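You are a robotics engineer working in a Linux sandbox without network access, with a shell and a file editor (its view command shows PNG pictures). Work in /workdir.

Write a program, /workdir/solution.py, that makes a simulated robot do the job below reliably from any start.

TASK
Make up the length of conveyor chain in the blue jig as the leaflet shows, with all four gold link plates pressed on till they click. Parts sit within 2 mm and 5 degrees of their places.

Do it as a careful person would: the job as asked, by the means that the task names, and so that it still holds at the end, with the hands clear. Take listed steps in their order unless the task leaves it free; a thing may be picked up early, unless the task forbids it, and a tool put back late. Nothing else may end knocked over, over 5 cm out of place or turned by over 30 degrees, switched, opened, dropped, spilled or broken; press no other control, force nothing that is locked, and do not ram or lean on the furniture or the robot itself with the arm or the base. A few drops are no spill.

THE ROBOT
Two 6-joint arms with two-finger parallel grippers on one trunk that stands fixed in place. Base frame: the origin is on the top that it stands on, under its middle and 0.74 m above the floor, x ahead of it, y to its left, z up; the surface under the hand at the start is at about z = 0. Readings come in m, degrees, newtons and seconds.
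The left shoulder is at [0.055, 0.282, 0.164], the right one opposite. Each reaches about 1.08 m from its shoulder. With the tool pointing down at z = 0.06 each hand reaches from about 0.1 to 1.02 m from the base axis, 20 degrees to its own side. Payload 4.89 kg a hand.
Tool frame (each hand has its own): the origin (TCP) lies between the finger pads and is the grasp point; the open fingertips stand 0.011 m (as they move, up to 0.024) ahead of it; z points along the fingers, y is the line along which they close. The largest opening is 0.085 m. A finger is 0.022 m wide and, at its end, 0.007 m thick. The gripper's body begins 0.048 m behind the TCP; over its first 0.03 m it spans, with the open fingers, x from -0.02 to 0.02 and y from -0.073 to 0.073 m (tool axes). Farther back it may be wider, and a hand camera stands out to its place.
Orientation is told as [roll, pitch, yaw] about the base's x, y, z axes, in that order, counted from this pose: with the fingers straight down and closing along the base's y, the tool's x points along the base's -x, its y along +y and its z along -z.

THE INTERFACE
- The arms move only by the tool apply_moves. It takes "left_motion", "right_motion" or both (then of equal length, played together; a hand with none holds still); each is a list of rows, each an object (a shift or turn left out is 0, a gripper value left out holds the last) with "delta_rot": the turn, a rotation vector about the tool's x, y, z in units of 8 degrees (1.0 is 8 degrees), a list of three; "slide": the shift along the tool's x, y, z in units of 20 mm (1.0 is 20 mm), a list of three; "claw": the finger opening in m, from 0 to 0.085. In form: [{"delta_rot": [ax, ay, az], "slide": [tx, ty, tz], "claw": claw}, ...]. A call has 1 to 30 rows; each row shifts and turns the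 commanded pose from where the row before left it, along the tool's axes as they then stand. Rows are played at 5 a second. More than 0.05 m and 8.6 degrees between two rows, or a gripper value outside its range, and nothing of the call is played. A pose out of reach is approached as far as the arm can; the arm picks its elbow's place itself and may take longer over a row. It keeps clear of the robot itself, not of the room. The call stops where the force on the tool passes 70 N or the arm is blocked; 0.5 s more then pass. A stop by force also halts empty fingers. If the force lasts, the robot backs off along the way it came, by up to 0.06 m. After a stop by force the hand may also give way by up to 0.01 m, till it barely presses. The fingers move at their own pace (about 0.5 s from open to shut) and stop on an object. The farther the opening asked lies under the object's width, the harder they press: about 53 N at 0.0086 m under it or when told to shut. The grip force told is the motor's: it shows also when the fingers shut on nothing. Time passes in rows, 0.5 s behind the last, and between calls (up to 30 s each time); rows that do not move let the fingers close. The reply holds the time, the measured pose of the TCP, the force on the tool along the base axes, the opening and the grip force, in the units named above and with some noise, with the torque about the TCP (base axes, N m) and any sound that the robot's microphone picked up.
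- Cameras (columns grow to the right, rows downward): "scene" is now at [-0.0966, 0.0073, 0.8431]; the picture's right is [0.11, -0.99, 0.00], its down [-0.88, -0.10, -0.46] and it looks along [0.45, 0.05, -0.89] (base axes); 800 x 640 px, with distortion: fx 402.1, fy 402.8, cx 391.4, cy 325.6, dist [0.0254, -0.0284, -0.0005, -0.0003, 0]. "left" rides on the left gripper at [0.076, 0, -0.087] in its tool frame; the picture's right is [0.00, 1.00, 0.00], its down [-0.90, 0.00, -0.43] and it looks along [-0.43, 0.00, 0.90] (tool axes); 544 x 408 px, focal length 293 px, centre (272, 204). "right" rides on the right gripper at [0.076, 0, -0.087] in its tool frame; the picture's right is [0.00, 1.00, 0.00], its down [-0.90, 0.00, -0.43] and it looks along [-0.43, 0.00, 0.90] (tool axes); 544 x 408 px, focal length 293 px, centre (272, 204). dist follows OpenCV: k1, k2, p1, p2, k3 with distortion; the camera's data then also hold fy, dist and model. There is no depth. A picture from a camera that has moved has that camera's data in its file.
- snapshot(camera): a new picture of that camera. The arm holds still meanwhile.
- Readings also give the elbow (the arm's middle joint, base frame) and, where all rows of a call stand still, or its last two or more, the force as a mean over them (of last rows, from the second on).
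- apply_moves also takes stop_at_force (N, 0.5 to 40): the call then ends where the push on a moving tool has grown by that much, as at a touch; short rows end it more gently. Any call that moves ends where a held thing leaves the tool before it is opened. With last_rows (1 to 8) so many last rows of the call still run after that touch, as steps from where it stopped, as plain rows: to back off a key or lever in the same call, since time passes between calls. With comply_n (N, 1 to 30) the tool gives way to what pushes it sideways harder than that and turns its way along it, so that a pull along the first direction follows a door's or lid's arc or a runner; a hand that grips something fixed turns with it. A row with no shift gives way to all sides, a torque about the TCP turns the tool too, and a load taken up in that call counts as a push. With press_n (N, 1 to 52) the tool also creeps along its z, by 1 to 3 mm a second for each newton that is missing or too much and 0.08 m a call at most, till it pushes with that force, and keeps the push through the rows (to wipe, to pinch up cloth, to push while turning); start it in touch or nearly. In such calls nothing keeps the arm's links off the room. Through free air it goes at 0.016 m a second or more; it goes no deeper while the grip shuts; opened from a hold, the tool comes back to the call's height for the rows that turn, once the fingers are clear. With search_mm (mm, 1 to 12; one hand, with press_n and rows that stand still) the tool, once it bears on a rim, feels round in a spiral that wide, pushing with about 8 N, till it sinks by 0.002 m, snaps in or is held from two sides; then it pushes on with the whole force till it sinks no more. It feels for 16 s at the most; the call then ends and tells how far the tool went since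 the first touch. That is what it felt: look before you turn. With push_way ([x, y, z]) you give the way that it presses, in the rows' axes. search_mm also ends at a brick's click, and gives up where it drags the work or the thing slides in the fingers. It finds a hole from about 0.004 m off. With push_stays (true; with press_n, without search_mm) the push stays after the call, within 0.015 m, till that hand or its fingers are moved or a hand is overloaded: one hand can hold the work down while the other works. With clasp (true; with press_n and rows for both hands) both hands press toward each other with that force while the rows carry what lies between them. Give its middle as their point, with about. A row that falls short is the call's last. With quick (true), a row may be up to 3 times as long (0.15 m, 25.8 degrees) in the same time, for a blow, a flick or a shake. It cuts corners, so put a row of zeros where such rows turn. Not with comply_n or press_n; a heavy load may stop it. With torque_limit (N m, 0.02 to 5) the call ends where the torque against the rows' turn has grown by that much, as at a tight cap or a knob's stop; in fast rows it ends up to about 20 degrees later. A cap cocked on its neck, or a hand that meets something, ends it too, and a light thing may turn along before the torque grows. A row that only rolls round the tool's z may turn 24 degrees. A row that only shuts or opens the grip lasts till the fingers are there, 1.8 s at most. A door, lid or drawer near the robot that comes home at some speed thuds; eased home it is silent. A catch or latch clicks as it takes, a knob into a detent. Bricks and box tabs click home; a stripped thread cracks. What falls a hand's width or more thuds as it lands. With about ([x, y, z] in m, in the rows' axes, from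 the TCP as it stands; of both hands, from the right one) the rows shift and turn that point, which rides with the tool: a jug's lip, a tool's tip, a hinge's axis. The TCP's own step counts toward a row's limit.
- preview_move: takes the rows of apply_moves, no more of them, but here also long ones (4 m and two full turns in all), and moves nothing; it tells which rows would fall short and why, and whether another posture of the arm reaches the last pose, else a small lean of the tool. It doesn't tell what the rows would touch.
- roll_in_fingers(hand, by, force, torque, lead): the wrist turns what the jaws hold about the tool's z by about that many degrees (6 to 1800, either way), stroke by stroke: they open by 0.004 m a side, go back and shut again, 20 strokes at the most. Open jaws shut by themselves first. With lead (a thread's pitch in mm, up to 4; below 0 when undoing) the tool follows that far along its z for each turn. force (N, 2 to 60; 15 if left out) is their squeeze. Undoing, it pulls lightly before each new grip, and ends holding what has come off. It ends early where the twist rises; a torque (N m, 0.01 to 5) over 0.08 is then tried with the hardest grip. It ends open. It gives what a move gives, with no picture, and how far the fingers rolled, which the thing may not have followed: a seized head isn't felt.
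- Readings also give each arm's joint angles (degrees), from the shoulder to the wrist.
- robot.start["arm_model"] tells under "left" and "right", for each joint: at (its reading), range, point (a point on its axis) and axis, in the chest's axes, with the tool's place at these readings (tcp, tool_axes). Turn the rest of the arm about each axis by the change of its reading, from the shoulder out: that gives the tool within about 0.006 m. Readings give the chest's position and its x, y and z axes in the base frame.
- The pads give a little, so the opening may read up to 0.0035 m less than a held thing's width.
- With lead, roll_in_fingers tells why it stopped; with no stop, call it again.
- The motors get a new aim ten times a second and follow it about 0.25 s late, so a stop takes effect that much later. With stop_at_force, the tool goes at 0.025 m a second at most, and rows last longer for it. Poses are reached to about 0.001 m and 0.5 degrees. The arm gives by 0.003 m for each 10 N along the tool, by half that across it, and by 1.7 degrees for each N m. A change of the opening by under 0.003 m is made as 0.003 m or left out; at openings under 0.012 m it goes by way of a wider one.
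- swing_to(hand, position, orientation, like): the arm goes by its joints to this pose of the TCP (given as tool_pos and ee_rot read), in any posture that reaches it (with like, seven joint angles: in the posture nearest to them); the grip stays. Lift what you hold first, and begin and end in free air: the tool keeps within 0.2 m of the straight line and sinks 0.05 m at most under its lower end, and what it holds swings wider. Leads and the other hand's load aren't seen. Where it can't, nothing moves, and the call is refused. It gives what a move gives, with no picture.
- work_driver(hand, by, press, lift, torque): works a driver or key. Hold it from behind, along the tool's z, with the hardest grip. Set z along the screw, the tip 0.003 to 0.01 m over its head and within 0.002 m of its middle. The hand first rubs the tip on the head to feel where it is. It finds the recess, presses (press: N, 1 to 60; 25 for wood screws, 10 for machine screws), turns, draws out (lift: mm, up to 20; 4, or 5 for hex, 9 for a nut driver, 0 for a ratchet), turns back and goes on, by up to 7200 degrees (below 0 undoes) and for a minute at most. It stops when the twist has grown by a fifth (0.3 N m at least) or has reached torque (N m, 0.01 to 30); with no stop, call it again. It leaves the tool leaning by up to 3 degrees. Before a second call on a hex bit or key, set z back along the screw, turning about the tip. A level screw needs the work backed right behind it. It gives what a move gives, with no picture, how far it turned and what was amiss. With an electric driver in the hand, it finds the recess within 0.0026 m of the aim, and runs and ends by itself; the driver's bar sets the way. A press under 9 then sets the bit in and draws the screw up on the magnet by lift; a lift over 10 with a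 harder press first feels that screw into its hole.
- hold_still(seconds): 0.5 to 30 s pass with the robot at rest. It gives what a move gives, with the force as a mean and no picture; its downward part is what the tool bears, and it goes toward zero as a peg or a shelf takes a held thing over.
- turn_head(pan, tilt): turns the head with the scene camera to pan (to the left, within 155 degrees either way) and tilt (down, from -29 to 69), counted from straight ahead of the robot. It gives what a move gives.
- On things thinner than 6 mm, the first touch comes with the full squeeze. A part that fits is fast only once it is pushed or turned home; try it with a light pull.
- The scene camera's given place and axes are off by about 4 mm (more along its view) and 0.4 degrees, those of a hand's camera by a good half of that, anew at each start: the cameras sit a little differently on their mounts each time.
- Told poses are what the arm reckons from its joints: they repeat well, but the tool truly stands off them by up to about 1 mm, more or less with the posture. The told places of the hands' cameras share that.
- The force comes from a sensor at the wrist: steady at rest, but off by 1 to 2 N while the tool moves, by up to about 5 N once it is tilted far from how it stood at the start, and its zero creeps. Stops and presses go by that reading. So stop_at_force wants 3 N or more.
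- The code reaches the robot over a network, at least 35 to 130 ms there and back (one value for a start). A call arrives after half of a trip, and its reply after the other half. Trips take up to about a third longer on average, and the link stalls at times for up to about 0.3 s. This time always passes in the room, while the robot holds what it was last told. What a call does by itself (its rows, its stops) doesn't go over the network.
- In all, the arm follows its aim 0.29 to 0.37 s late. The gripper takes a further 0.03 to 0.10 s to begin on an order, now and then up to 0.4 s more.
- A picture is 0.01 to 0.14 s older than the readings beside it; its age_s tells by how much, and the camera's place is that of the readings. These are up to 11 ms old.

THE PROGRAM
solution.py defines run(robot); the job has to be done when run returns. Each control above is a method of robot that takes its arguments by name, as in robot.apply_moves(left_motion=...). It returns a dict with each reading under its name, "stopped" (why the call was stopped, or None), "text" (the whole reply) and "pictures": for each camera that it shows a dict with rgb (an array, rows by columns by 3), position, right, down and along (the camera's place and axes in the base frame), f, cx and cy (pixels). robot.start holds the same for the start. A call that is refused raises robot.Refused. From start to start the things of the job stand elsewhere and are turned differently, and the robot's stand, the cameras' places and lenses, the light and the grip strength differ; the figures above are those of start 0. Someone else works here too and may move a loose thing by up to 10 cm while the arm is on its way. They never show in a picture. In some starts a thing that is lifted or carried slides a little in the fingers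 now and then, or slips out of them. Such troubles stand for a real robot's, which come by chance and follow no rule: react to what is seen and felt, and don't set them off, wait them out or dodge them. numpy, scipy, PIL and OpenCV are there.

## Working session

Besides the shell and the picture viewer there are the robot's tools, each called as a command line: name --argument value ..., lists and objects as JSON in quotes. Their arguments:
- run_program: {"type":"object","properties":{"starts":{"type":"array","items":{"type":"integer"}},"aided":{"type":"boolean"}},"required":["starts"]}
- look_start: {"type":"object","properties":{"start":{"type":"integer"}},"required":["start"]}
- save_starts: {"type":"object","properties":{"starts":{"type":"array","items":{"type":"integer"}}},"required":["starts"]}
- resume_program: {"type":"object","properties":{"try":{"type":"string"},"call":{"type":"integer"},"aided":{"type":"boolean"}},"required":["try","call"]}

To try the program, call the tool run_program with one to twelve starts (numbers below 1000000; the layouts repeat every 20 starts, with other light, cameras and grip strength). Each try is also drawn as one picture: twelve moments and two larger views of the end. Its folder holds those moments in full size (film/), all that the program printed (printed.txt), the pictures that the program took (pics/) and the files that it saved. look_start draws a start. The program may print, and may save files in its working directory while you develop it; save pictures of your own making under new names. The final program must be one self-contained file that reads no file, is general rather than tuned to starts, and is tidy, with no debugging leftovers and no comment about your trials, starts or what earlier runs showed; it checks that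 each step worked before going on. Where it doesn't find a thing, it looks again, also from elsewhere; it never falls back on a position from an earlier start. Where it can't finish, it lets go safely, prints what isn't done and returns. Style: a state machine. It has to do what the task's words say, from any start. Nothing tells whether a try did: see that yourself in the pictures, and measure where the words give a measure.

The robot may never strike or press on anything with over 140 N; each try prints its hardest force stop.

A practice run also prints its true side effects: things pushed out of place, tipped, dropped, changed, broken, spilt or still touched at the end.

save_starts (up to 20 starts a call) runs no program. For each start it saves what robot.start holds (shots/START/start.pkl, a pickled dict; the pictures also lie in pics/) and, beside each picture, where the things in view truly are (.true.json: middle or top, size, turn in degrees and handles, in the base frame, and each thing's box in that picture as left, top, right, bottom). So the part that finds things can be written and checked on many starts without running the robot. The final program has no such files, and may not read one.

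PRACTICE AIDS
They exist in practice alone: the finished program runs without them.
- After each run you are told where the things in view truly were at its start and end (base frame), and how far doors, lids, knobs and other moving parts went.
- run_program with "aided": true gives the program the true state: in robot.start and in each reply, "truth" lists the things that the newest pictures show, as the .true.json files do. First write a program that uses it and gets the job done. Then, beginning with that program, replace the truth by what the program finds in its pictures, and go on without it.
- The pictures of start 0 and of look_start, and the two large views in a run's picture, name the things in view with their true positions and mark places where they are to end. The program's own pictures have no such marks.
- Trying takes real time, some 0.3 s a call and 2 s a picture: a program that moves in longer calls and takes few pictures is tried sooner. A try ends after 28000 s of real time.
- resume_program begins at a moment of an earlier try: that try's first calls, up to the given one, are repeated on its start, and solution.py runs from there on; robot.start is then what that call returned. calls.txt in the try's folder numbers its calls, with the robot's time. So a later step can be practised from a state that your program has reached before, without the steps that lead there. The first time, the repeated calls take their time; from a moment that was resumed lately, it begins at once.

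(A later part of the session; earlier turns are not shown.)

View /workdir/dev/a.png

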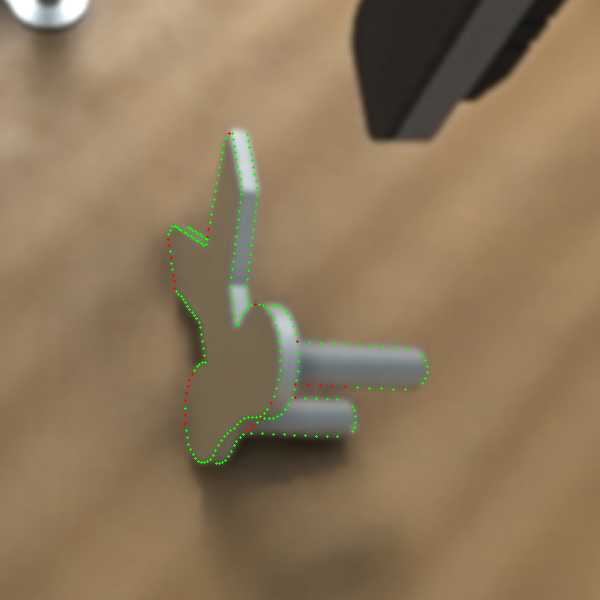

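```bash
cd /workdir; wc -l src/*.py dev/*.py; cat dev/build.sh; cat src/00*.py src/10_geometry.py src/20_vision.py
```

```text
  235 src/10_geometry.py
  161 src/20_vision.py
  140 src/30_scene.py
  218 src/40_arm.py
   97 src/45_cell.py
   81 src/50_grips.py
   75 src/60_measure.py
   61 src/65_plans.py
  292 src/70_job.py
   45 dev/ba_jig.py
   34 dev/ba_parts.py
   32 dev/base.py
   22 dev/core.py
   27 dev/dbg.py
    9 dev/dm.py
   29 dev/edge.py
   21 dev/geo.py
   19 dev/he.py
   12 dev/m_survey.py
   37 dev/m_x.py
    8 dev/mont.py
   15 dev/show.py
   12 dev/t1.py
   28 dev/t2.py
   12 dev/t3.py
   25 dev/t4.py
   14 dev/t5.py
   30 dev/t6.py
   14 dev/t7.py
   19 dev/t8.py
 1824 total
#!/bin/bash
# usage: build.sh [extra files...]
cd /workdir; cat $(ls src/*.py | sort) "$@" > solution.py; python -m py_compile solution.py && wc -l solution.py
"""Make up a length of conveyor chain in the blue jig, as the leaflet shows.

Order of work: carrier links into pockets 1 and 3, pin links into pockets 2 and 4, five roller
links over the pins, then four link plates, each pressed on till it clicks.

The scene camera finds things roughly. The hand cameras, calibrated on the jig, measure them by
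fitting edge models: where a part lies, how it sits in the fingers, and whether it is home.
Lengths are in metres and angles in degrees. Poses are 4 x 4 matrices in the base frame.
"""
import re
from dataclasses import dataclass
from itertools import islice, product

import cv2
import numpy as np
from scipy.optimize import least_squares
from scipy.spatial.transform import Rotation

MM = 1e-3
PITCH = 31.75 * MM
JIG_TOP = 12 * MM
PLATE_THICK = 4 * MM
PIN_HEIGHT = 40 * MM
ROLLER_HEIGHT = 28.55 * MM
REST_TOP = 14 * MM


# ---------------------------------------------------------------------------------- poses

def frame(position=(0, 0, 0), rpy=(0, 0, 0)):
    pose = np.eye(4)
    pose[:3, :3] = Rotation.from_euler("xyz", rpy, degrees=True).as_matrix()
    pose[:3, 3] = position
    return pose


def twist(step):
    """Pose from a shift (mm) and a rotation vector (degrees)."""
    pose = np.eye(4)
    pose[:3, :3] = Rotation.from_rotvec(step[3:6], degrees=True).as_matrix()
    pose[:3, 3] = np.asarray(step[:3]) * MM
    return pose


def untwist(pose):
    return np.r_[pose[:3, 3] / MM, Rotation.from_matrix(pose[:3, :3]).as_rotvec(degrees=True)]


def inverse(pose):
    back = np.eye(4)
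    back[:3, :3] = pose[:3, :3].T
    back[:3, 3] = -pose[:3, :3].T @ pose[:3, 3]
    return back


def carry(pose, points):
    return np.asarray(points) @ pose[:3, :3].T + pose[:3, 3]


def shifted(pose, dx=0.0, dy=0.0, dz=0.0):
    return frame((dx, dy, dz)) @ pose


def at_height(pose, z):
    return shifted(pose, dz=z - pose[2, 3])


def yaw_of(pose):
    return np.degrees(np.arctan2(pose[1, 0], pose[0, 0]))


def tilt_of(pose):
    return np.degrees(np.arccos(np.clip(pose[2, 2], -1, 1)))


def unit(vectors):
    return vectors / np.maximum(np.linalg.norm(vectors, axis=-1, keepdims=True), 1e-12)


FINGERS_DOWN = frame(rpy=(0, 180, 0))
HALF_TURN = frame(rpy=(0, 0, 180))


def tool_pose(position, yaw=0.0, pitch=0.0):
    return frame(position, (0, pitch, yaw)) @ FINGERS_DOWN


# ---------------------------------------------------------------------------------- shapes

def circle(x, y, radius, start=0, end=360):
    angles = np.radians(np.linspace(start, end, 33))
    return np.c_[x + radius * np.cos(angles), y + radius * np.sin(angles)]


def rectangle(x0, x1, y0, y1):
    return np.array([(x0, y0), (x1, y0), (x1, y1), (x0, y1), (x0, y0)], float)


def link_outline(fork=False):
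    """Outline of a chain plate (mm): x runs through both pins, a carrier's fork points to +y."""
    lobe = circle(15.875, 0, 12.5, -116, 116)
    waist = [(8.6, 10.55), (6.5, 10.07)]
    prong = [(10, 11.05), (10, 22), (24, 40.1), (24, 58.1), (19, 58.1), (0, 39.3)]
    half = np.vstack([np.array(waist[::-1]) * (1, -1), lobe, prong if fork else waist])
    return np.vstack([half, half[::-1] * (-1, 1), half[:1]])


def trace(outline, z, spacing=2.0):
    """Evenly spaced points and their tangents along a polyline at the height z (all mm)."""
    outline = np.asarray(outline, float)
    run = np.r_[0, np.cumsum(np.linalg.norm(np.diff(outline, axis=0), axis=1))]
    count = max(2, round(run[-1] / spacing))
    stops = (np.arange(count) + 0.5) * run[-1] / count

    def along(s):
        return np.c_[np.interp(s, run, outline[:, 0]), np.interp(s, run, outline[:, 1]),
                     np.full(count, float(z))]

    return np.hstack([along(stops) * MM, unit(along(stops + 0.4) - along(stops - 0.4))])


class Prism:
    """An outline drawn up from z0 to z1 (mm), for telling what it hides."""
    CELLS = 5

    def __init__(self, outline, z0, z1):
        self.low = np.r_[outline.min(0), z0 + 0.1]
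        self.high = np.r_[outline.max(0), z1 - 0.1]
        corners = np.round((outline - self.low[:2]) * self.CELLS).astype(np.int32) + 2
        inside = np.zeros(corners.max(0)[::-1] + 3, np.uint8)
        cv2.fillPoly(inside, [corners], 1)
        self.inside = cv2.erode(inside, np.ones((3, 3), np.uint8)) > 0

    def hides(self, points, eye):
        rays = eye - points
        rays[np.abs(rays) < 1e-9] = 1e-9
        a, b = (self.low - points) / rays, (self.high - points) / rays
        enter = np.maximum(np.minimum(a, b).max(1), 0.006)
        leave = np.minimum(np.maximum(a, b).min(1), 1.0)
        hidden = enter < leave
        steps = np.linspace(enter[hidden], leave[hidden], 10).T[..., None]
        spots = points[hidden, None, :2] + steps * rays[hidden, None, :2]
        cells = np.round((spots - self.low[:2]) * self.CELLS).astype(int) + 2
        hidden[hidden] = self.inside[cells[..., 1], cells[..., 0]].any(1)
        return hidden


class Shape:
    """A rigid thing as sharp edges, upright rods (x, y, radius, z0, z1 in mm) and solid prisms."""

    def __init__(self, edges=(), rods=(), prisms=()):
        self.sharp = np.vstack(edges) if edges else np.zeros((0, 6))
        self.rods = rods
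        self.prisms = list(prisms) + [Prism(circle(x, y, r), z0, z1) for x, y, r, z0, z1 in rods]

    def edges(self, eye):
        """Points and tangents of the sharp edges and of the rods' flanks as seen from the eye."""
        found = [self.sharp]
        for x, y, radius, z0, z1 in self.rods:
            away = eye[:2] / MM - (x, y)
            if np.hypot(*away) < 0.25 * abs(eye[2] / MM - z1):
                continue
            z = np.arange(z0 + 3, z1 - 1, 3.0)
            spread = np.arccos(min(1.0, radius / np.hypot(*away)))
            for angle in np.arctan2(away[1], away[0]) + np.array([-spread, spread]):
                flank = np.tile([x + radius * np.cos(angle), y + radius * np.sin(angle)], (len(z), 1))
                found.append(np.c_[flank * MM, z * MM, np.tile([0, 0, 1], (len(z), 1))])
        found = np.vstack(found)
        return found[:, :3], found[:, 3:]

    def hides(self, points, eye):
        hidden = np.zeros(len(points), bool)
        for prism in self.prisms:
            hidden |= prism.hides(points / MM, eye / MM)
        return hidden


def pin_link_shape(fork, faces=(4,)):
    outline = link_outline(fork)
    pins = (-15.875, 15.875)
    return Shape([trace(outline, z) for z in faces] + [trace(circle(x, 0, 3.8), 40, 1.5) for x in pins],
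                 [(x, 0, 4.76, 4, 39.2) for x in pins], [Prism(outline, 0, 4)])


def roller_link_shape():
    outline, top = link_outline(), ROLLER_HEIGHT / MM
    holes = [trace(circle(x, 0, 5.3), z, 1.5) for x in (-15.875, 15.875) for z in (0, top)]
    return Shape([trace(outline, z) for z in (0, 4.5, top - 4.5, top)] + holes, (),
                 [Prism(outline, 0, 4.5), Prism(outline, top - 4.5, top)]
                 + [Prism(circle(x, 0, 9.5), 4.5, top - 4.5) for x in (-15.875, 15.875)])


def link_plate_shape():
    outline = link_outline()
    holes = [trace(circle(x, 0, 5.17), 4, 1.5) for x in (-15.875, 15.875)]
    return Shape([trace(outline, 4)] + holes, (), [Prism(outline, 0, 4)])


def jig_shape():
    """The jig's frame lies on the table under the chain's middle; x runs along the chain, from
    pocket 1 to pocket 4, and y points to the side where the forks stick out."""
    base = rectangle(-185, 185, -40, 68)
    rails = [rectangle(-155.4, 155.4, -19.1, -13)]
    rails += [rectangle(a, b, 13, 19.1) for a, b in ((-155.4, -106.5), (-84, 20.5), (43, 155.4))]
    edges = [trace(base, 11.1, 6)]
    edges += [trace([(a[0], y), (b[0], y)], 18.9, 6)
              for (a, b, *_), y in zip(rails, (-19.1, 19.1, 19.1, 19.1))]
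    for side in (-1, 1):
        edges += [trace(circle(side * 174, y, 5), 12.3) for y in (-29, 57)]
        edges += [trace(circle(side * 142.875, 0, 11.1), 16, 3), trace(circle(side * 142.875, 0, 3.8), 52.1)]
        edges += [trace([(x, -10), (x, 10)], 15.5) for x in np.arange(-2, 3) * 63.5 + side * 2.93]
    posts = [Prism(circle(x, 0, 5.2), 16, 51) for x in (-142.875, 142.875)]
    return Shape(edges, (), posts)


def fingertip_reach(opening):
    """How far the fingertips stand ahead of the TCP; they swing on an arc as they close."""
    return np.interp(opening, (0, 0.015, 0.03, 0.04, 0.05, 0.06, 0.07, 0.085),
                     (0.024, 0.0243, 0.0235, 0.0224, 0.0208, 0.0187, 0.016, 0.0109))


def finger_shape(opening):
    """What the gripper hides from its own camera, in the tool frame."""
    half, tip = opening / 2 / MM - 0.7, fingertip_reach(opening) / MM + 0.7
    boxes = [(12.2, half, half + 10, tip - 40, tip), (10, half, half + 18, tip - 45, tip - 4),
             (18, half, 80, tip - 70, tip - 33), (21, min(half, 10), 80, -90, -45)]
    return Shape(prisms=[Prism(rectangle(-x, x, side * y0, side * y1), z0, z1)
                         for x, y0, y1, z0, z1 in boxes for side in (-1, 1)])


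SHAPES = {"carrier link": pin_link_shape(True), "pin link": pin_link_shape(False),
          "roller link": roller_link_shape(), "link plate": link_plate_shape()}
TUMBLED_SHAPES = {**SHAPES, "carrier link": pin_link_shape(True, (0, 4)), "pin link": pin_link_shape(False, (0, 4))}
JIG = jig_shape()


# ---------------------------------------------------------------------------------- vision

GAMMA = 2.2


def as_shown(light):
    return 255 * np.maximum(light, 0) ** (1 / GAMMA)


@dataclass
class Fit:
    pose: np.ndarray
    score: float
    count: int


class View:
    """One picture with its camera; `screens` lists (shape, pose) of things that block the sight."""

    def __init__(self, picture, mount_error=np.eye(4), screens=()):
        u, _, vt = np.linalg.svd(np.array([picture[k] for k in ("right", "down", "along")]).T)
        self.told = frame(picture["position"])
        self.told[:3, :3] = u @ vt
        self.pose = self.told @ mount_error
        self.eye = self.pose[:3, 3]
        self.focal = np.array([picture["f"], picture.get("fy", picture["f"])])
        self.centre = np.array([picture["cx"], picture["cy"]]) - 0.5
        self.dist = np.array(picture.get("dist", np.zeros(5)), float)
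        self.screens = list(screens)
        self.light = cv2.GaussianBlur((picture["rgb"].astype(np.float32) / 255) ** GAMMA, (0, 0), 0.7)
        self.image = as_shown(self.light)
        self.size = np.array(self.image.shape[1::-1])
        grain = np.median(np.linalg.norm(np.diff(self.image, axis=1), axis=2))
        self.faint = 1.5 + 2.0 * grain

    def project(self, points):
        local = carry(inverse(self.pose), points)
        depth = np.maximum(local[..., 2], 0.01)
        x, y = local[..., 0] / depth, local[..., 1] / depth
        k1, k2, p1, p2, k3 = self.dist
        r = np.minimum(x * x + y * y, 2.2)
        gain = 1 + r * (k1 + r * (k2 + r * k3))
        bent = np.stack([x * gain + 2 * p1 * x * y + p2 * (r + 2 * x * x),
                         y * gain + 2 * p2 * x * y + p1 * (r + 2 * y * y)], -1)
        return bent * self.focal + self.centre

    def dropped(self, points, z):
        """Where the sight lines through the points meet the level z."""
        rays = points - self.eye
        return self.eye + rays * ((z - self.eye[2]) / np.minimum(rays[..., 2:], -1e-6))

    def sample(self, pixels):
        pixels = pixels.astype(np.float32)
        return cv2.remap(self.light, pixels[..., 0], pixels[..., 1], cv2.INTER_CUBIC,
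                         borderMode=cv2.BORDER_REPLICATE)

    def shows(self, points, screens=()):
        pixels = self.project(points)
        seen = ((pixels > 3) & (pixels < self.size - 4)).all(1)
        for shape, pose in [*screens, *self.screens]:
            back = inverse(pose)
            seen[seen] = ~shape.hides(carry(back, points[seen]), carry(back, self.eye))
        return seen

    def outline(self, shape, pose):
        """The shape's edges that this camera can see: points and tangents in the shape's frame."""
        points, tangents = shape.edges(carry(inverse(pose), self.eye))
        seen = self.shows(carry(pose, points), [(shape, pose)])
        return points[seen], tangents[seen]

    def edges_near(self, pose, points, tangents, reach):
        """For each edge point: its pixel, its normal, and the offset and strength of the colour
        step that is found along that normal."""
        pixels = self.project(carry(pose, points))
        normals = unit(self.project(carry(pose, points + 0.1 * MM * tangents)) - pixels)[:, ::-1] * (1, -1)
        offsets = np.arange(-reach - 1, reach + 1.01, 0.25)
        profile = self.sample(pixels[:, None] + normals[:, None] * offsets[:, None])
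        step = np.linalg.norm(profile[:, 4:] - profile[:, :-4], axis=2)
        before, here, after = step[:, :-2], step[:, 1:-1], step[:, 2:]
        offsets = offsets[3:-3]
        shown = as_shown(profile)
        peaks = np.linalg.norm(shown[:, 5:-1] - shown[:, 1:-5], axis=2) * ((here > before) & (here >= after))
        merit = np.minimum(peaks, 3 * self.faint) * (1 + 0.002 * peaks) * np.exp(-(offsets / reach) ** 2)
        best = np.arange(len(points)), merit.argmax(1)
        bend = np.minimum(before[best] - 2 * here[best] + after[best], -1e-9)
        fine = 0.125 * np.clip((before[best] - after[best]) / bend, -1, 1)
        return pixels, normals, offsets[best[1]] + fine, peaks[best]

    def judge(self, shape, pose):
        """The share of the shape's visible edges that the picture bears out."""
        points, tangents = self.outline(shape, pose)
        if len(points) < 20:
            return Fit(pose, 0.0, len(points))
        _, _, offsets, strength = self.edges_near(pose, points, tangents, 1.5)
        borne = np.clip(strength / self.faint - 0.7, 0, 1) * np.exp(-(offsets / 0.9) ** 2)
        return Fit(pose, float(borne.mean()), len(points))

    def fit(self, shape, guess, slack, about=None, reaches=(5, 3, 2, 1.5)):
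        """Pull the shape onto the picture's edges. `slack` is how far the pose may be expected to
        differ from the guess, in mm and degrees along and about the axes of the frame `about`,
        which are the base's axes at the guess unless given."""
        about = frame(guess[:3, 3]) if about is None else about
        local = inverse(about) @ guess
        step, slack = np.zeros(6), np.asarray(slack, float)
        for reach in reaches:
            pose = about @ twist(step) @ local
            points, tangents = self.outline(shape, pose)
            if len(points) < 20:
                break
            pixels, normals, offsets, strength = self.edges_near(pose, points, tangents, reach)
            slopes = np.stack([((self.project(carry(about @ twist(step + nudge) @ local, points)) - pixels)
                                * normals).sum(1) / 0.01 for nudge in 0.01 * np.eye(6)], 1)
            trust, change = np.clip(strength / self.faint - 0.7, 0, 1), np.zeros(6)
            for scale in reach * np.array([1.0, 0.6, 0.4, 0.3, 0.25]):
                weight = trust / (1 + ((offsets - slopes @ change) / scale) ** 2) ** 2
                change = np.linalg.solve(slopes.T @ (slopes * weight[:, None]) + np.diag(slack ** -2),
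                                         slopes.T @ (weight * offsets) - step / slack ** 2)
            step += change
        return self.judge(shape, about @ twist(step) @ local)

    def sweep(self, shape, guesses, radius, cell=MM, keep=4):
        """Slide each guess over the table by up to `radius`; return the best matching poses."""
        level = np.median(carry(guesses[0], shape.sharp[:, :3])[:, 2])
        middle = guesses[0][:2, 3]
        reach = int(radius / cell)
        span = int(np.abs(shape.sharp[:, :3]).max() * 1.6 / cell)
        ticks = np.arange(-reach - span, reach + span + 1) * cell
        grid = np.stack([*np.meshgrid(middle[0] + ticks, middle[1] + ticks),
                         np.full((len(ticks),) * 2, level)], -1)
        flat = cv2.GaussianBlur(as_shown(self.sample(self.project(grid))), (0, 0), 0.6)
        gy, gx = np.gradient(flat, axis=(0, 1))
        lean = ((gx + 1j * gy) ** 2).sum(2)
        lean *= np.tanh(np.sqrt(np.abs(lean)) / (2.5 * self.faint)) ** 2 / np.maximum(np.abs(lean), 1e-6)
        fields = [cv2.GaussianBlur(part.astype(np.float32), (0, 0), 0.7) for part in (lean.real, lean.imag)]
        found = []
        for guess in guesses:
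            points, tangents = shape.edges(carry(inverse(guess), self.eye))
            seen = ~shape.hides(points, carry(inverse(guess), self.eye))
            spots = self.dropped(carry(guess, points[seen]), level)[:, :2]
            ways = unit(self.dropped(carry(guess, points[seen] + MM * tangents[seen]), level)[:, :2] - spots)
            across = -(ways @ (1, 1j)) ** 2
            cells = np.clip(np.round((spots - middle) / cell).astype(int) + span, 0, 2 * span)
            match = 0
            for values, weights in zip(fields, (across.real, across.imag)):
                stencil = np.zeros((2 * span + 1,) * 2, np.float32)
                np.add.at(stencil, (cells[:, 1], cells[:, 0]), weights / len(cells))
                match = match + cv2.matchTemplate(values, stencil, cv2.TM_CCORR)
            for _ in range(2):
                _, value, _, (ix, iy) = cv2.minMaxLoc(match)
                found.append((value, shifted(guess, (ix - reach) * cell, (iy - reach) * cell)))
                cv2.circle(match, (ix, iy), 6, -1.0, -1)
        best = []
        for _, pose in sorted(found, key=lambda item: -item[0]):
            gaps = [untwist(inverse(other) @ pose) for other in best]
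            if all(np.linalg.norm(gap[:3]) > 4 * cell / MM or np.linalg.norm(gap[3:]) > 12 for gap in gaps):
                best.append(pose)
            if len(best) == keep:
                break
        return best
cat: 'src/00*.py': No such file or directory
```

```bash
cd /workdir; cat src/30_scene.py src/40_arm.py src/45_cell.py
```

```text
# ---------------------------------------------------------------------------------- survey

def disc(diameter):
    return cv2.getStructuringElement(cv2.MORPH_ELLIPSE, (diameter, diameter))


def opened(mask, diameter):
    return cv2.morphologyEx(mask.astype(np.uint8), cv2.MORPH_OPEN, disc(diameter)) > 0


def closed(mask, diameter):
    return cv2.morphologyEx(mask.astype(np.uint8), cv2.MORPH_CLOSE, disc(diameter)) > 0


def grown(mask, diameter):
    return cv2.dilate(mask.astype(np.uint8), disc(diameter)) > 0


def patches(mask, least):
    """The mask's connected patches of at least so many cells, largest first."""
    _, labels, stats, _ = cv2.connectedComponentsWithStats(mask.astype(np.uint8))
    areas = stats[1:, cv2.CC_STAT_AREA]
    return [labels == label + 1 for label in np.argsort(-areas) if areas[label] >= least]


def hull_of(mask):
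    hull = np.zeros(mask.shape, np.uint8)
    cv2.fillConvexPoly(hull, cv2.convexHull(cv2.findNonZero(mask.astype(np.uint8))), 1)
    return hull > 0


@dataclass(eq=False)
class Lead:
    """A spot on the table where a part of about this kind seems to lie."""
    spot: np.ndarray
    kind: str
    doubt: int = 0


class TableMap:
    """A picture laid flat on the table and sorted by colour, with the wood as the reference."""
    CELL = 2 * MM

    def __init__(self, view, robot_spheres):
        self.view = view
        x, y = np.meshgrid(np.arange(-0.1, 1.0, self.CELL), np.arange(-0.9, 0.9, self.CELL), indexing="ij")
        self.grid = np.stack([x, y, np.zeros_like(x)], -1)
        pixels = view.project(self.grid)
        self.seen = ((pixels > 2) & (pixels < view.size - 3)).all(-1) & ((self.grid - view.eye) @ view.pose[:3, 2] > 0)
        rays = unit(self.grid[::2, ::2] - view.eye)
        hidden = np.zeros(rays.shape[:2], bool)
        for *centre, radius in robot_spheres:
            hidden |= rays @ (centre - view.eye) > np.sqrt(max(np.sum((centre - view.eye) ** 2) - radius ** 2, 0))
        self.seen &= ~np.kron(hidden, np.ones((2, 2), bool))[:x.shape[0], :x.shape[1]]
        red, green, blue = np.log(as_shown(cv2.GaussianBlur(view.sample(pixels), (0, 0), 0.6)) + 6).transpose(2, 0, 1)
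        middle = self.seen & (x > 0.05) & (x < 0.55) & (np.abs(y) < 0.6)
        warmth, yellowness = red - blue, green - blue
        wood = np.percentile(warmth[middle], 65)
        self.warmth = warmth - wood
        self.wood = self.seen & (np.abs(self.warmth) < 0.2)
        self.yellowness = yellowness - np.median(yellowness[middle & self.wood])
        share = cv2.blur(self.wood.astype(np.float32), (61, 61))
        near_wood = (cv2.blur(green * self.wood, (61, 61)) + 0.02 * np.median(green[middle & self.wood])) / (share + 0.02)
        self.brightness = green - near_wood
        self.gold = self.seen & (self.yellowness > 0.25)
        self.dark = self.seen & (self.brightness < -0.5) & (self.warmth < -0.15) & ~self.gold
        self.steel = self.seen & (self.warmth < -0.3) & (self.brightness > -0.35)
        self.table = hull_of(patches(opened(self.wood, 9), 1)[0])

    def jig_guesses(self):
        """Poses, either way round, of each blue patch that is as large as the jig."""
        blue = closed(self.table & self.seen & (self.warmth < -1.0), 9)
        for patch in patches(blue, 4000):
            (x, y), (a, b), angle = cv2.minAreaRect(self.grid[patch][:, :2].astype(np.float32) / MM)
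            if 300 < max(a, b) < 440 and 80 < min(a, b) < 150:
                middle = self.view.dropped(np.array([x, y, 0]) * MM, JIG_TOP)
                for turn in (0, 180):
                    yield frame((*middle[:2], 0), (0, 0, angle + turn + 90 * (a < b))) @ frame((0, -0.014, 0))

    def leaflet_patch(self):
        pale = self.table & self.seen & (self.warmth < -0.3) & (self.brightness > 0.15)
        return next(iter(patches(opened(closed(opened(pale, 3), 5), 9), 3000)), None)

    def solids(self):
        """The wall behind the table and the leaflet, each as planes (outward normal, offset)."""
        found = [np.array([[-1, 0, 0, -self.grid[self.table][:, 0].max()]])]
        patch = self.leaflet_patch()
        if patch is not None:
            columns = np.flatnonzero(patch.any(0))
            foot = self.grid[patch.argmax(0)[columns], columns][:, :2]
            way = cv2.fitLine(foot[len(foot) // 4:-len(foot) // 4].astype(np.float32), cv2.DIST_L1, 0, 1e-4, 1e-4).ravel()
            front = np.sign(way[1]) * np.array([-way[1], way[0]])
            along = foot[np.abs((foot - way[2:]) @ front) < 0.015] @ way[:2]
            lean = unit(np.array([*front, 0.5]))
            found.append(np.array([[*lean, lean[:2] @ way[2:]], [0, 0, 1, 0.27],
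                                   [*way[:2], 0, along.max() + 0.005], [*-way[:2], 0, 0.005 - along.min()]]))
        return found

    def leads(self, jig):
        """Where loose parts seem to lie, apart from the jig."""
        free = self.table & ~grown(~self.table, 9)
        flat = carry(inverse(jig), self.view.dropped(self.grid, JIG_TOP / 2)) / MM
        free &= (np.abs(flat[..., 0]) > 191) | (np.abs(flat[..., 1] - 14) > 60)
        leaflet = self.leaflet_patch()
        if leaflet is not None:
            free &= ~grown(hull_of(leaflet), 7)
        off_rest = free.copy()
        for patch in patches(opened(closed((self.dark | grown(self.gold, 7)) & free, 5), 25), 2000):
            box = cv2.boxPoints(cv2.minAreaRect(cv2.findNonZero(patch.astype(np.uint8))))
            off_rest &= ~grown(cv2.fillConvexPoly(np.zeros(patch.shape, np.uint8), box.round().astype(int), 1), 7)
        found = []
        for mask, kind, level, area in ((closed(self.gold & free, 5), "link plate", REST_TOP, 330),
                                        (closed(opened(self.dark & off_rest, 2), 5), "roller link", 0.016, 500),
                                        (closed(opened(self.steel & off_rest, 3), 5), "pin link", 0.008, 750)):
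            for patch in patches(opened(mask, 3), 70):
                spots = self.view.dropped(self.grid[patch], level)[:, :2].astype(np.float32)
                count = max(1, round(len(spots) / area))
                middles = cv2.kmeans(spots, count, None, (cv2.TERM_CRITERIA_MAX_ITER, 20, 0), 3, cv2.KMEANS_PP_CENTERS)[2]
                forked = kind == "pin link" and len(spots) / count > 540
                found += [Lead(spot.astype(float), "carrier link" if forked else kind, int(len(spots) < 0.4 * area))
                          for spot in middles]
        return found

    def clutter(self, but):
        """Whatever lies on the table, but for the thing at the given spot, as spheres."""
        spots = self.grid[::5, ::5][(self.table & self.seen & opened(~self.wood, 3))[::5, ::5]]
        spots = spots[np.linalg.norm(spots[:, :2] - but, axis=1) > 0.06]
        return np.c_[spots[:, :2], np.tile([0.03, 0.018], (len(spots), 1))]

    def free_spots(self, but):
        """A few spots well inside the table with bare wood all round, the roomiest first."""
        bare = self.table & (closed(self.wood, 5) | self.seen & (np.linalg.norm(self.grid[..., :2] - but, axis=2) < 0.05))
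        room = cv2.distanceTransform(bare.astype(np.uint8), cv2.DIST_L2, 3) * self.CELL
        room *= (self.grid[..., 0] > 0.15) & (self.grid[..., 0] < 0.55) & (np.abs(self.grid[..., 1]) < 0.5)
        spots = []
        while room.max() > 0.06 and len(spots) < 8:
            spots.append(self.grid[np.unravel_index(room.argmax(), room.shape)][:2])
            room *= np.linalg.norm(self.grid[..., :2] - spots[-1], axis=2) > 0.12
        return spots

# ---------------------------------------------------------------------------------- arms

UPPER_ARM, FOREARM, WRIST, HAND, WRIST_OFFSET = 0.425, 0.392, 0.1, 0.242, 0.134
NEAREST_REACH = 0.255
ROLL_LIMIT = 170.0
AMPLE = 0.03
SHOULDER_BEADS = 23
AIM_STEP = np.array([1, 1, 1, 0.5, 0.5, 0.5])
UP = np.array([0.0, 0.0, 1.0])


def beads(a, b, radius, count):
    """A rod as a row of spheres (x, y, z, radius)."""
    return np.linspace((*a, radius), (*b, radius), count)


def gap_between(spheres, others):
    apart = np.linalg.norm(spheres[:, None, :3] - others[None, :, :3], axis=2)
    return (apart - spheres[:, None, 3] - others[None, :, 3]).min()


MAST = np.vstack([beads((0, 0, 0.01), (0, 0, 0.03), 0.053, 2), beads((0, 0, 0.1), (-0.18, 0, 0.7), 0.022, 24),
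                  [(0, 0, 0.06, 0.042)], beads((-0.12, -0.013, 0.1), (0.06, -0.013, 0.1), 0.014, 13),
                  beads((-0.12, 0.013, 0.1), (0.06, 0.013, 0.1), 0.014, 13)])
FINGERS = np.vstack([beads((0, -0.025, -0.02), (0, 0.025, -0.02), 0.018, 3),
                     beads((0, -0.018, 0.01), (0, 0.018, 0.01), 0.014, 3)])
GRIPPER = np.vstack([beads((0, 0, -0.245), (0, 0, -0.16), 0.043, 4), beads((0, 0, -0.14), (0, 0, -0.085), 0.039, 3),
                     beads((0, -0.05, -0.06), (0, 0.05, -0.06), 0.022, 7), [(-0.04, 0, -0.1, 0.02)],
                     beads((0.08, 0, -0.097), (0.05, 0, -0.11), 0.02, 2), FINGERS])


class Setback(Exception):
    """A step did not go as planned; the text says how."""


class Arm:
    """One arm: its kinematics with the elbow up, and the moves and pictures of its hand."""

    def __init__(self, robot, hand):
        self.robot, self.hand = robot, hand
        self.inward = -1 if hand == "left" else 1
        self.shoulder = np.add(robot.start["chest position"], robot.start["arm_model"][hand]["point"][0])
        self.reply = robot.start
        self.aim = self.pose
        self.told_mount = inverse(self.pose) @ View(robot.start["pictures"][hand]).told
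        self.mount_error = np.eye(4)
        self.jig = None
        self.pan = None
        self.heard = []

    # readings

    @property
    def pose(self):
        return frame(self.reply[f"{self.hand}_tool_pos"], self.reply[f"{self.hand}_ee_rot"]) @ FINGERS_DOWN

    @property
    def opening(self):
        return self.reply[f"{self.hand}_grip_width"]

    @property
    def squeeze(self):
        return self.reply[f"{self.hand}_gripper_force"]

    @property
    def force(self):
        return np.array(self.reply[f"{self.hand}_force"])

    def look(self, screens=()):
        """A picture from the hand's camera; `view.tool` is the tool's pose at that moment."""
        view = View(self.robot.snapshot(camera=self.hand)["pictures"][self.hand], self.mount_error, screens)
        view.tool = view.told @ inverse(self.told_mount)
        view.screens.append((finger_shape(self.opening), view.tool))
        return view

    # kinematics

    def heading(self, point):
        """The direction in which the arm points while its wrist is over this point."""
        dx, dy = point[:2] - self.shoulder[:2]
        offset = np.arcsin(min(1.0, WRIST_OFFSET / np.hypot(dx, dy)))
        return self.inward * ((np.degrees(self.inward * np.arctan2(dy, dx) - offset) + 200) % 360 - 200)

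    def roll(self, pose):
        """The last joint's angle, signed so that it grows as the tool's yaw falls."""
        heading = np.radians(self.heading(carry(pose, (0, 0, -HAND))))
        level = unit(np.cross(pose[:3, 2], (-np.sin(heading), np.cos(heading), 0)))
        return np.degrees(np.arctan2(level @ pose[:3, 1], -level @ pose[:3, 0]))

    def body(self, pose, check=True):
        """The whole arm as spheres, the gripper's last, or None where the pose is out of reach."""
        wrist = carry(pose, (0, 0, -HAND))
        heading = np.radians(self.heading(wrist))
        ahead = np.array([np.cos(heading), np.sin(heading), 0])
        left = np.cross(UP, ahead)
        inner = self.inward * left
        knuckle = wrist - WRIST * unit(np.cross(pose[:3, 2], left))
        out, rise = (knuckle - self.shoulder) @ ahead, knuckle[2] - self.shoulder[2]
        span = np.hypot(out, rise)
        near = min(np.hypot(*(point - self.shoulder)[:2]) for point in (wrist, pose[:3, 3]))
        if check and (near < NEAREST_REACH or not 0.125 < span < UPPER_ARM + FOREARM - 0.006):
            return None
        bend = (UPPER_ARM ** 2 + span ** 2 - FOREARM ** 2) / (2 * UPPER_ARM * span)
        lift = np.arctan2(rise, out) + np.arccos(min(bend, 1.0))
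        elbow = self.shoulder + UPPER_ARM * (np.cos(lift) * ahead + np.sin(lift) * UP)
        forearm_end = knuckle - 0.127 * inner
        return np.vstack([
            [(*self.shoulder[:2], 0.0, 0.095), (*self.shoulder[:2], 0.04, 0.088)],
            beads(self.shoulder - 0.1 * UP, self.shoulder + 0.02 * UP, 0.063, 4),
            beads(self.shoulder, self.shoulder + 0.155 * inner, 0.063, 5),
            beads(self.shoulder + 0.138 * inner, elbow + 0.138 * inner, 0.054, 12),
            beads(elbow + 0.155 * inner, elbow, 0.063, 5), beads(elbow, forearm_end, 0.045, 12),
            beads(forearm_end - 0.015 * inner, knuckle, 0.045, 5), beads(knuckle - 0.15 * (wrist - knuckle), wrist, 0.045, 4),
            np.c_[carry(pose, GRIPPER[:, :3]), GRIPPER[:, 3]]])

    def polar(self, pose):
        """A pose as heading, distance from the shoulder, height, last joint angle and lean."""
        spot = pose[:3, 3]
        lean = Rotation.align_vectors([pose[:3, 2]], [-UP])[0]
        yaw = yaw_of(lean.as_matrix().T @ (pose @ FINGERS_DOWN)[:3, :3])
        heading = self.heading(spot)
        wrist_roll = self.roll(pose)
        roll = wrist_roll + (heading - yaw - wrist_roll + 180) % 360 - 180
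        out = np.sqrt(max(np.sum((spot - self.shoulder)[:2] ** 2) - WRIST_OFFSET ** 2, 0))
        return np.r_[heading, out, spot[2], roll, lean.as_rotvec(degrees=True)]

    def from_polar(self, heading, out, z, roll, *lean):
        spot = carry(frame((*self.shoulder[:2], 0), (0, 0, heading)), (out, self.inward * WRIST_OFFSET, z))
        return frame(spot) @ twist([0, 0, 0, *lean]) @ tool_pose((0, 0, 0), heading - roll)

    def parked(self, pan):
        """A resting pose with the arm swung outward by `pan` degrees."""
        return self.from_polar(-self.inward * pan, 0.45, 0.33, 0, 0, 0, 0)

    def course(self, start, goal, corners):
        """Poses, one row apart, on arcs about the shoulder through the corners (heading, distance,
        height); the last joint and the lean change evenly on the way."""
        first, last = self.polar(start), self.polar(goal)
        corners = np.array([first[:3], *corners, last[:3]])
        legs = np.diff(corners, axis=0)
        legs[:, 0] = np.radians(legs[:, 0]) * (np.maximum(corners[1:, 1], corners[:-1, 1]) + 0.03)
        run = np.r_[0, np.cumsum(np.linalg.norm(legs, axis=1) + 1e-9)]
        turn = abs(last[3] - first[3] - last[0] + first[0]) + np.linalg.norm(last[4:] - first[4:])
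        count = int(max(run[-1] / 0.042, turn / 7.5)) + 1
        return [self.from_polar(*(np.interp(share * run[-1], run, axis) for axis in corners.T),
                                *(first + share * (last - first))[3:])
                for share in np.arange(1, count) / count] + [goal]

    # moves

    def play(self, rows, **options):
        self.reply = self.robot.apply_moves(**{f"{self.hand}_motion": rows}, **options)
        self.heard += re.findall(r"heard: (.*)", self.reply["text"])
        if self.reply["stopped"]:
            self.aim = self.pose
        if "heard" in self.reply["text"] or self.reply["stopped"] and "as was asked" not in self.reply["stopped"]:  # DBG
            print("  !", self.reply["time"], re.findall(r"heard: (.*)", self.reply["text"]), (self.reply["stopped"] or "")[:150], self.pose[:3, 3] / MM, self.opening)  # DBG
        return self.reply["stopped"]

    def rows_to(self, goal, pace):
        """Rows for a straight move from the aim to the goal, which becomes the new aim."""
        step = untwist(inverse(self.aim) @ goal)
        count = int(max(np.linalg.norm(step[:3]) * MM / pace, np.linalg.norm(step[3:]) / 8.3)) + 1
        self.aim = goal
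        return [{"slide": (twist(step * -i / count)[:3, :3] @ step[:3] / count / 20).tolist(),
                 "delta_rot": (step[3:] / count / 8).tolist()} for i in range(count)]

    def move(self, *goals, pace=0.048, claw=None, settle=1, **options):
        """Move straight from goal to goal. Returns why the move was stopped, or None."""
        aim = self.aim
        rows = [row for goal in goals for row in self.rows_to(goal, pace)] + [{} for _ in range(settle)]
        if claw is not None:
            rows[0]["claw"] = float(claw)
        try:
            for first in range(0, len(rows), 30):
                if self.play(rows[first:first + 30], **options):
                    return self.reply["stopped"]
        except self.robot.Refused as refusal:
            self.aim = self.pose if first else aim
            raise Setback(str(refusal)) from None
        return None

    def go(self, *goals, within=0.003, **options):
        """A move through free air, which has to arrive."""
        stopped = self.move(*goals, **options)
        for _ in range(3):
            miss = untwist(inverse(self.pose) @ goals[-1])
            distance, angle = np.linalg.norm(miss[:3]) * MM, np.linalg.norm(miss[3:])
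            if not stopped and distance < within and angle < 1:
                return
            self.aim = self.pose
            if stopped or distance > 0.025:
                break
            stopped = self.move(goals[-1])
        raise Setback(stopped or f"the {self.hand} arm fell short")

    def lower(self, goal, heights, pace=0.005, touch=5):
        """Feel down to each of the heights over the goal in turn; returns whether it met something.
        The motors aim in steps of 1 mm and half a degree, so errors are taken out in such steps."""
        for height in heights:
            if self.move(shifted(goal, dz=height), pace=pace, stop_at_force=touch):
                if "left the tool" in self.reply["stopped"]:
                    raise Setback("it slipped out of the fingers")
                return True
            here = frame(self.aim[:3, 3])
            error = untwist(inverse(here) @ self.pose @ inverse(self.aim) @ here) / AIM_STEP
            self.aim = here @ twist(np.trunc(error + 0.38 * np.sign(error)) * AIM_STEP) @ inverse(here) @ self.aim
        return False

    def can_follow(self, poses):
        """Ask the robot whether the hand can pass through these poses."""
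        steps = [untwist(inverse(a) @ b) for a, b in zip([self.aim, *poses], poses)]
        rows = [{"slide": (step[:3] / 20).tolist(), "delta_rot": (step[3:] / 8).tolist()} for step in steps]
        return "fall short" not in self.robot.preview_move(**{f"{self.hand}_motion": rows})["text"]

    def grip(self, opening):
        self.play([{"claw": float(opening)}, {}])

ARM_MARGIN = 0.022


class Cell:
    """Both arms and what stands round them; plans and makes the moves through free air."""
    PARKING = (150, 165, 110)

    def __init__(self, robot):
        self.arms = [Arm(robot, "right"), Arm(robot, "left")]
        self.solids = []

    def other(self, arm):
        return self.arms[1 - self.arms.index(arm)]

    def clearance(self, arm, pose, other_body):
        """The least gap between the arm at this pose and anything else; below zero won't do."""
        body = arm.body(pose)
        if body is None or abs(arm.roll(pose)) > ROLL_LIMIT:
            return -1.0
        gaps = [gap_between(body, MAST), gap_between(body, other_body) - ARM_MARGIN,
                gap_between(body[-len(GRIPPER):], body[:SHOULDER_BEADS])]
        gaps += [((body[:, :3] @ planes[:, :3].T - planes[:, 3]).max(1) - body[:, 3]).min() for planes in self.solids]
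        return min(gaps)

    def room_for(self, arm, poses):
        """The clearance at these poses and the parking pan of the other arm that gives it."""
        other, best = self.other(arm), (-1.0, None)
        for pan in sorted(self.PARKING, key=lambda pan: pan != other.pan):
            other_body = other.body(other.parked(pan))
            gap = min(min(self.clearance(arm, pose, other_body) for pose in poses), AMPLE)
            if gap > best[0] + 0.002:
                best = gap, pan
            if gap == AMPLE:
                break
        return best

    def crowding(self, arm, poses):
        """A cost that grows as the room at these poses runs out; infinite where there is none."""
        gap = self.room_for(arm, poses)[0]
        return np.inf if gap < 0 else 5 * (1 - gap / AMPLE) ** 3

    def effort(self, arm, poses):
        """A cost for going to these poses, which favours room, the arm in use and a small turn."""
        turn = abs(arm.roll(poses[0]) - arm.roll(arm.aim))
        return self.crowding(arm, poses) + 0.6 * (arm.pan is not None) + turn / 600 + (arm.roll(poses[0]) / 250) ** 4

    def spheres(self):
        """The whole robot as it stands, a little enlarged."""
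        return np.vstack([MAST] + [arm.body(arm.pose, check=False) for arm in self.arms]) + (0, 0, 0, 0.01)

    def route(self, arm, goal):
        """The shortest course to the goal that keeps clear, or else the one that keeps clearest."""
        other = self.other(arm)
        other_body = other.body(other.aim, check=False)
        (heading0, out0, z0), (heading1, out1, z1) = arm.polar(arm.aim)[:3], arm.polar(goal)[:3]
        levels = sorted({max(z, min(z0, z1)) for z in (0, 0.2, 0.33)} | {max(z0, z1)})
        plans = [[]] + [[(heading0, out0, max(z, z0)), (heading1, out1, max(z, z1))] for z in levels]
        for z in levels:
            for out in (0.28, 0.36, 0.46):
                plans.append([((heading0 + heading1) / 2, out, z)])
                plans.append([(heading0, out, max(z, z0)), (heading1, out, max(z, z1))])
            plans += [[(heading0, out1, z)], [(heading1, out0, z)]]
            plans += [[tuple(arm.polar(tool_pose((0.3, y, z)))[:3])] for y in (-0.15, 0.0, 0.15)]
        ends = min(max(self.clearance(arm, arm.aim, other_body), 0), self.clearance(arm, goal, other_body))
        wanted, best = min(AMPLE, 0.8 * ends), (-np.inf, None)
        for poses in sorted((arm.course(arm.aim, goal, plan) for plan in plans), key=len):
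            gap = min(self.clearance(arm, pose, other_body) for pose in poses)
            if gap >= wanted:
                return poses
            best = max(best, (gap, poses), key=lambda item: item[0])
        if best[0] < -0.01:
            raise Setback(f"there is no free way for the {arm.hand} arm")
        return best[1]

    def park(self, arm, pan=PARKING[0]):
        if arm.pan != pan:
            arm.go(*self.route(arm, arm.parked(pan)), within=0.008)
            arm.pan = pan

    def park_both(self):
        for arm in sorted(self.arms, key=lambda arm: arm.pan is not None):
            self.park(arm)

    def travel(self, arm, goal, then=(), **options):
        """Bring the hand to the goal, with the other arm parked so as to leave room for `then` too.
        Returns False, with this arm unmoved, where there is no room."""
        gap, pan = self.room_for(arm, [goal, *then])
        if gap < 0:
            return False
        self.park(self.other(arm), pan)
        poses = self.route(arm, goal)
        if not arm.can_follow([*poses[::-len(poses) // 20][::-1], *then]):
            return False
        arm.pan = None
        arm.go(*poses, **options)
        return True
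```

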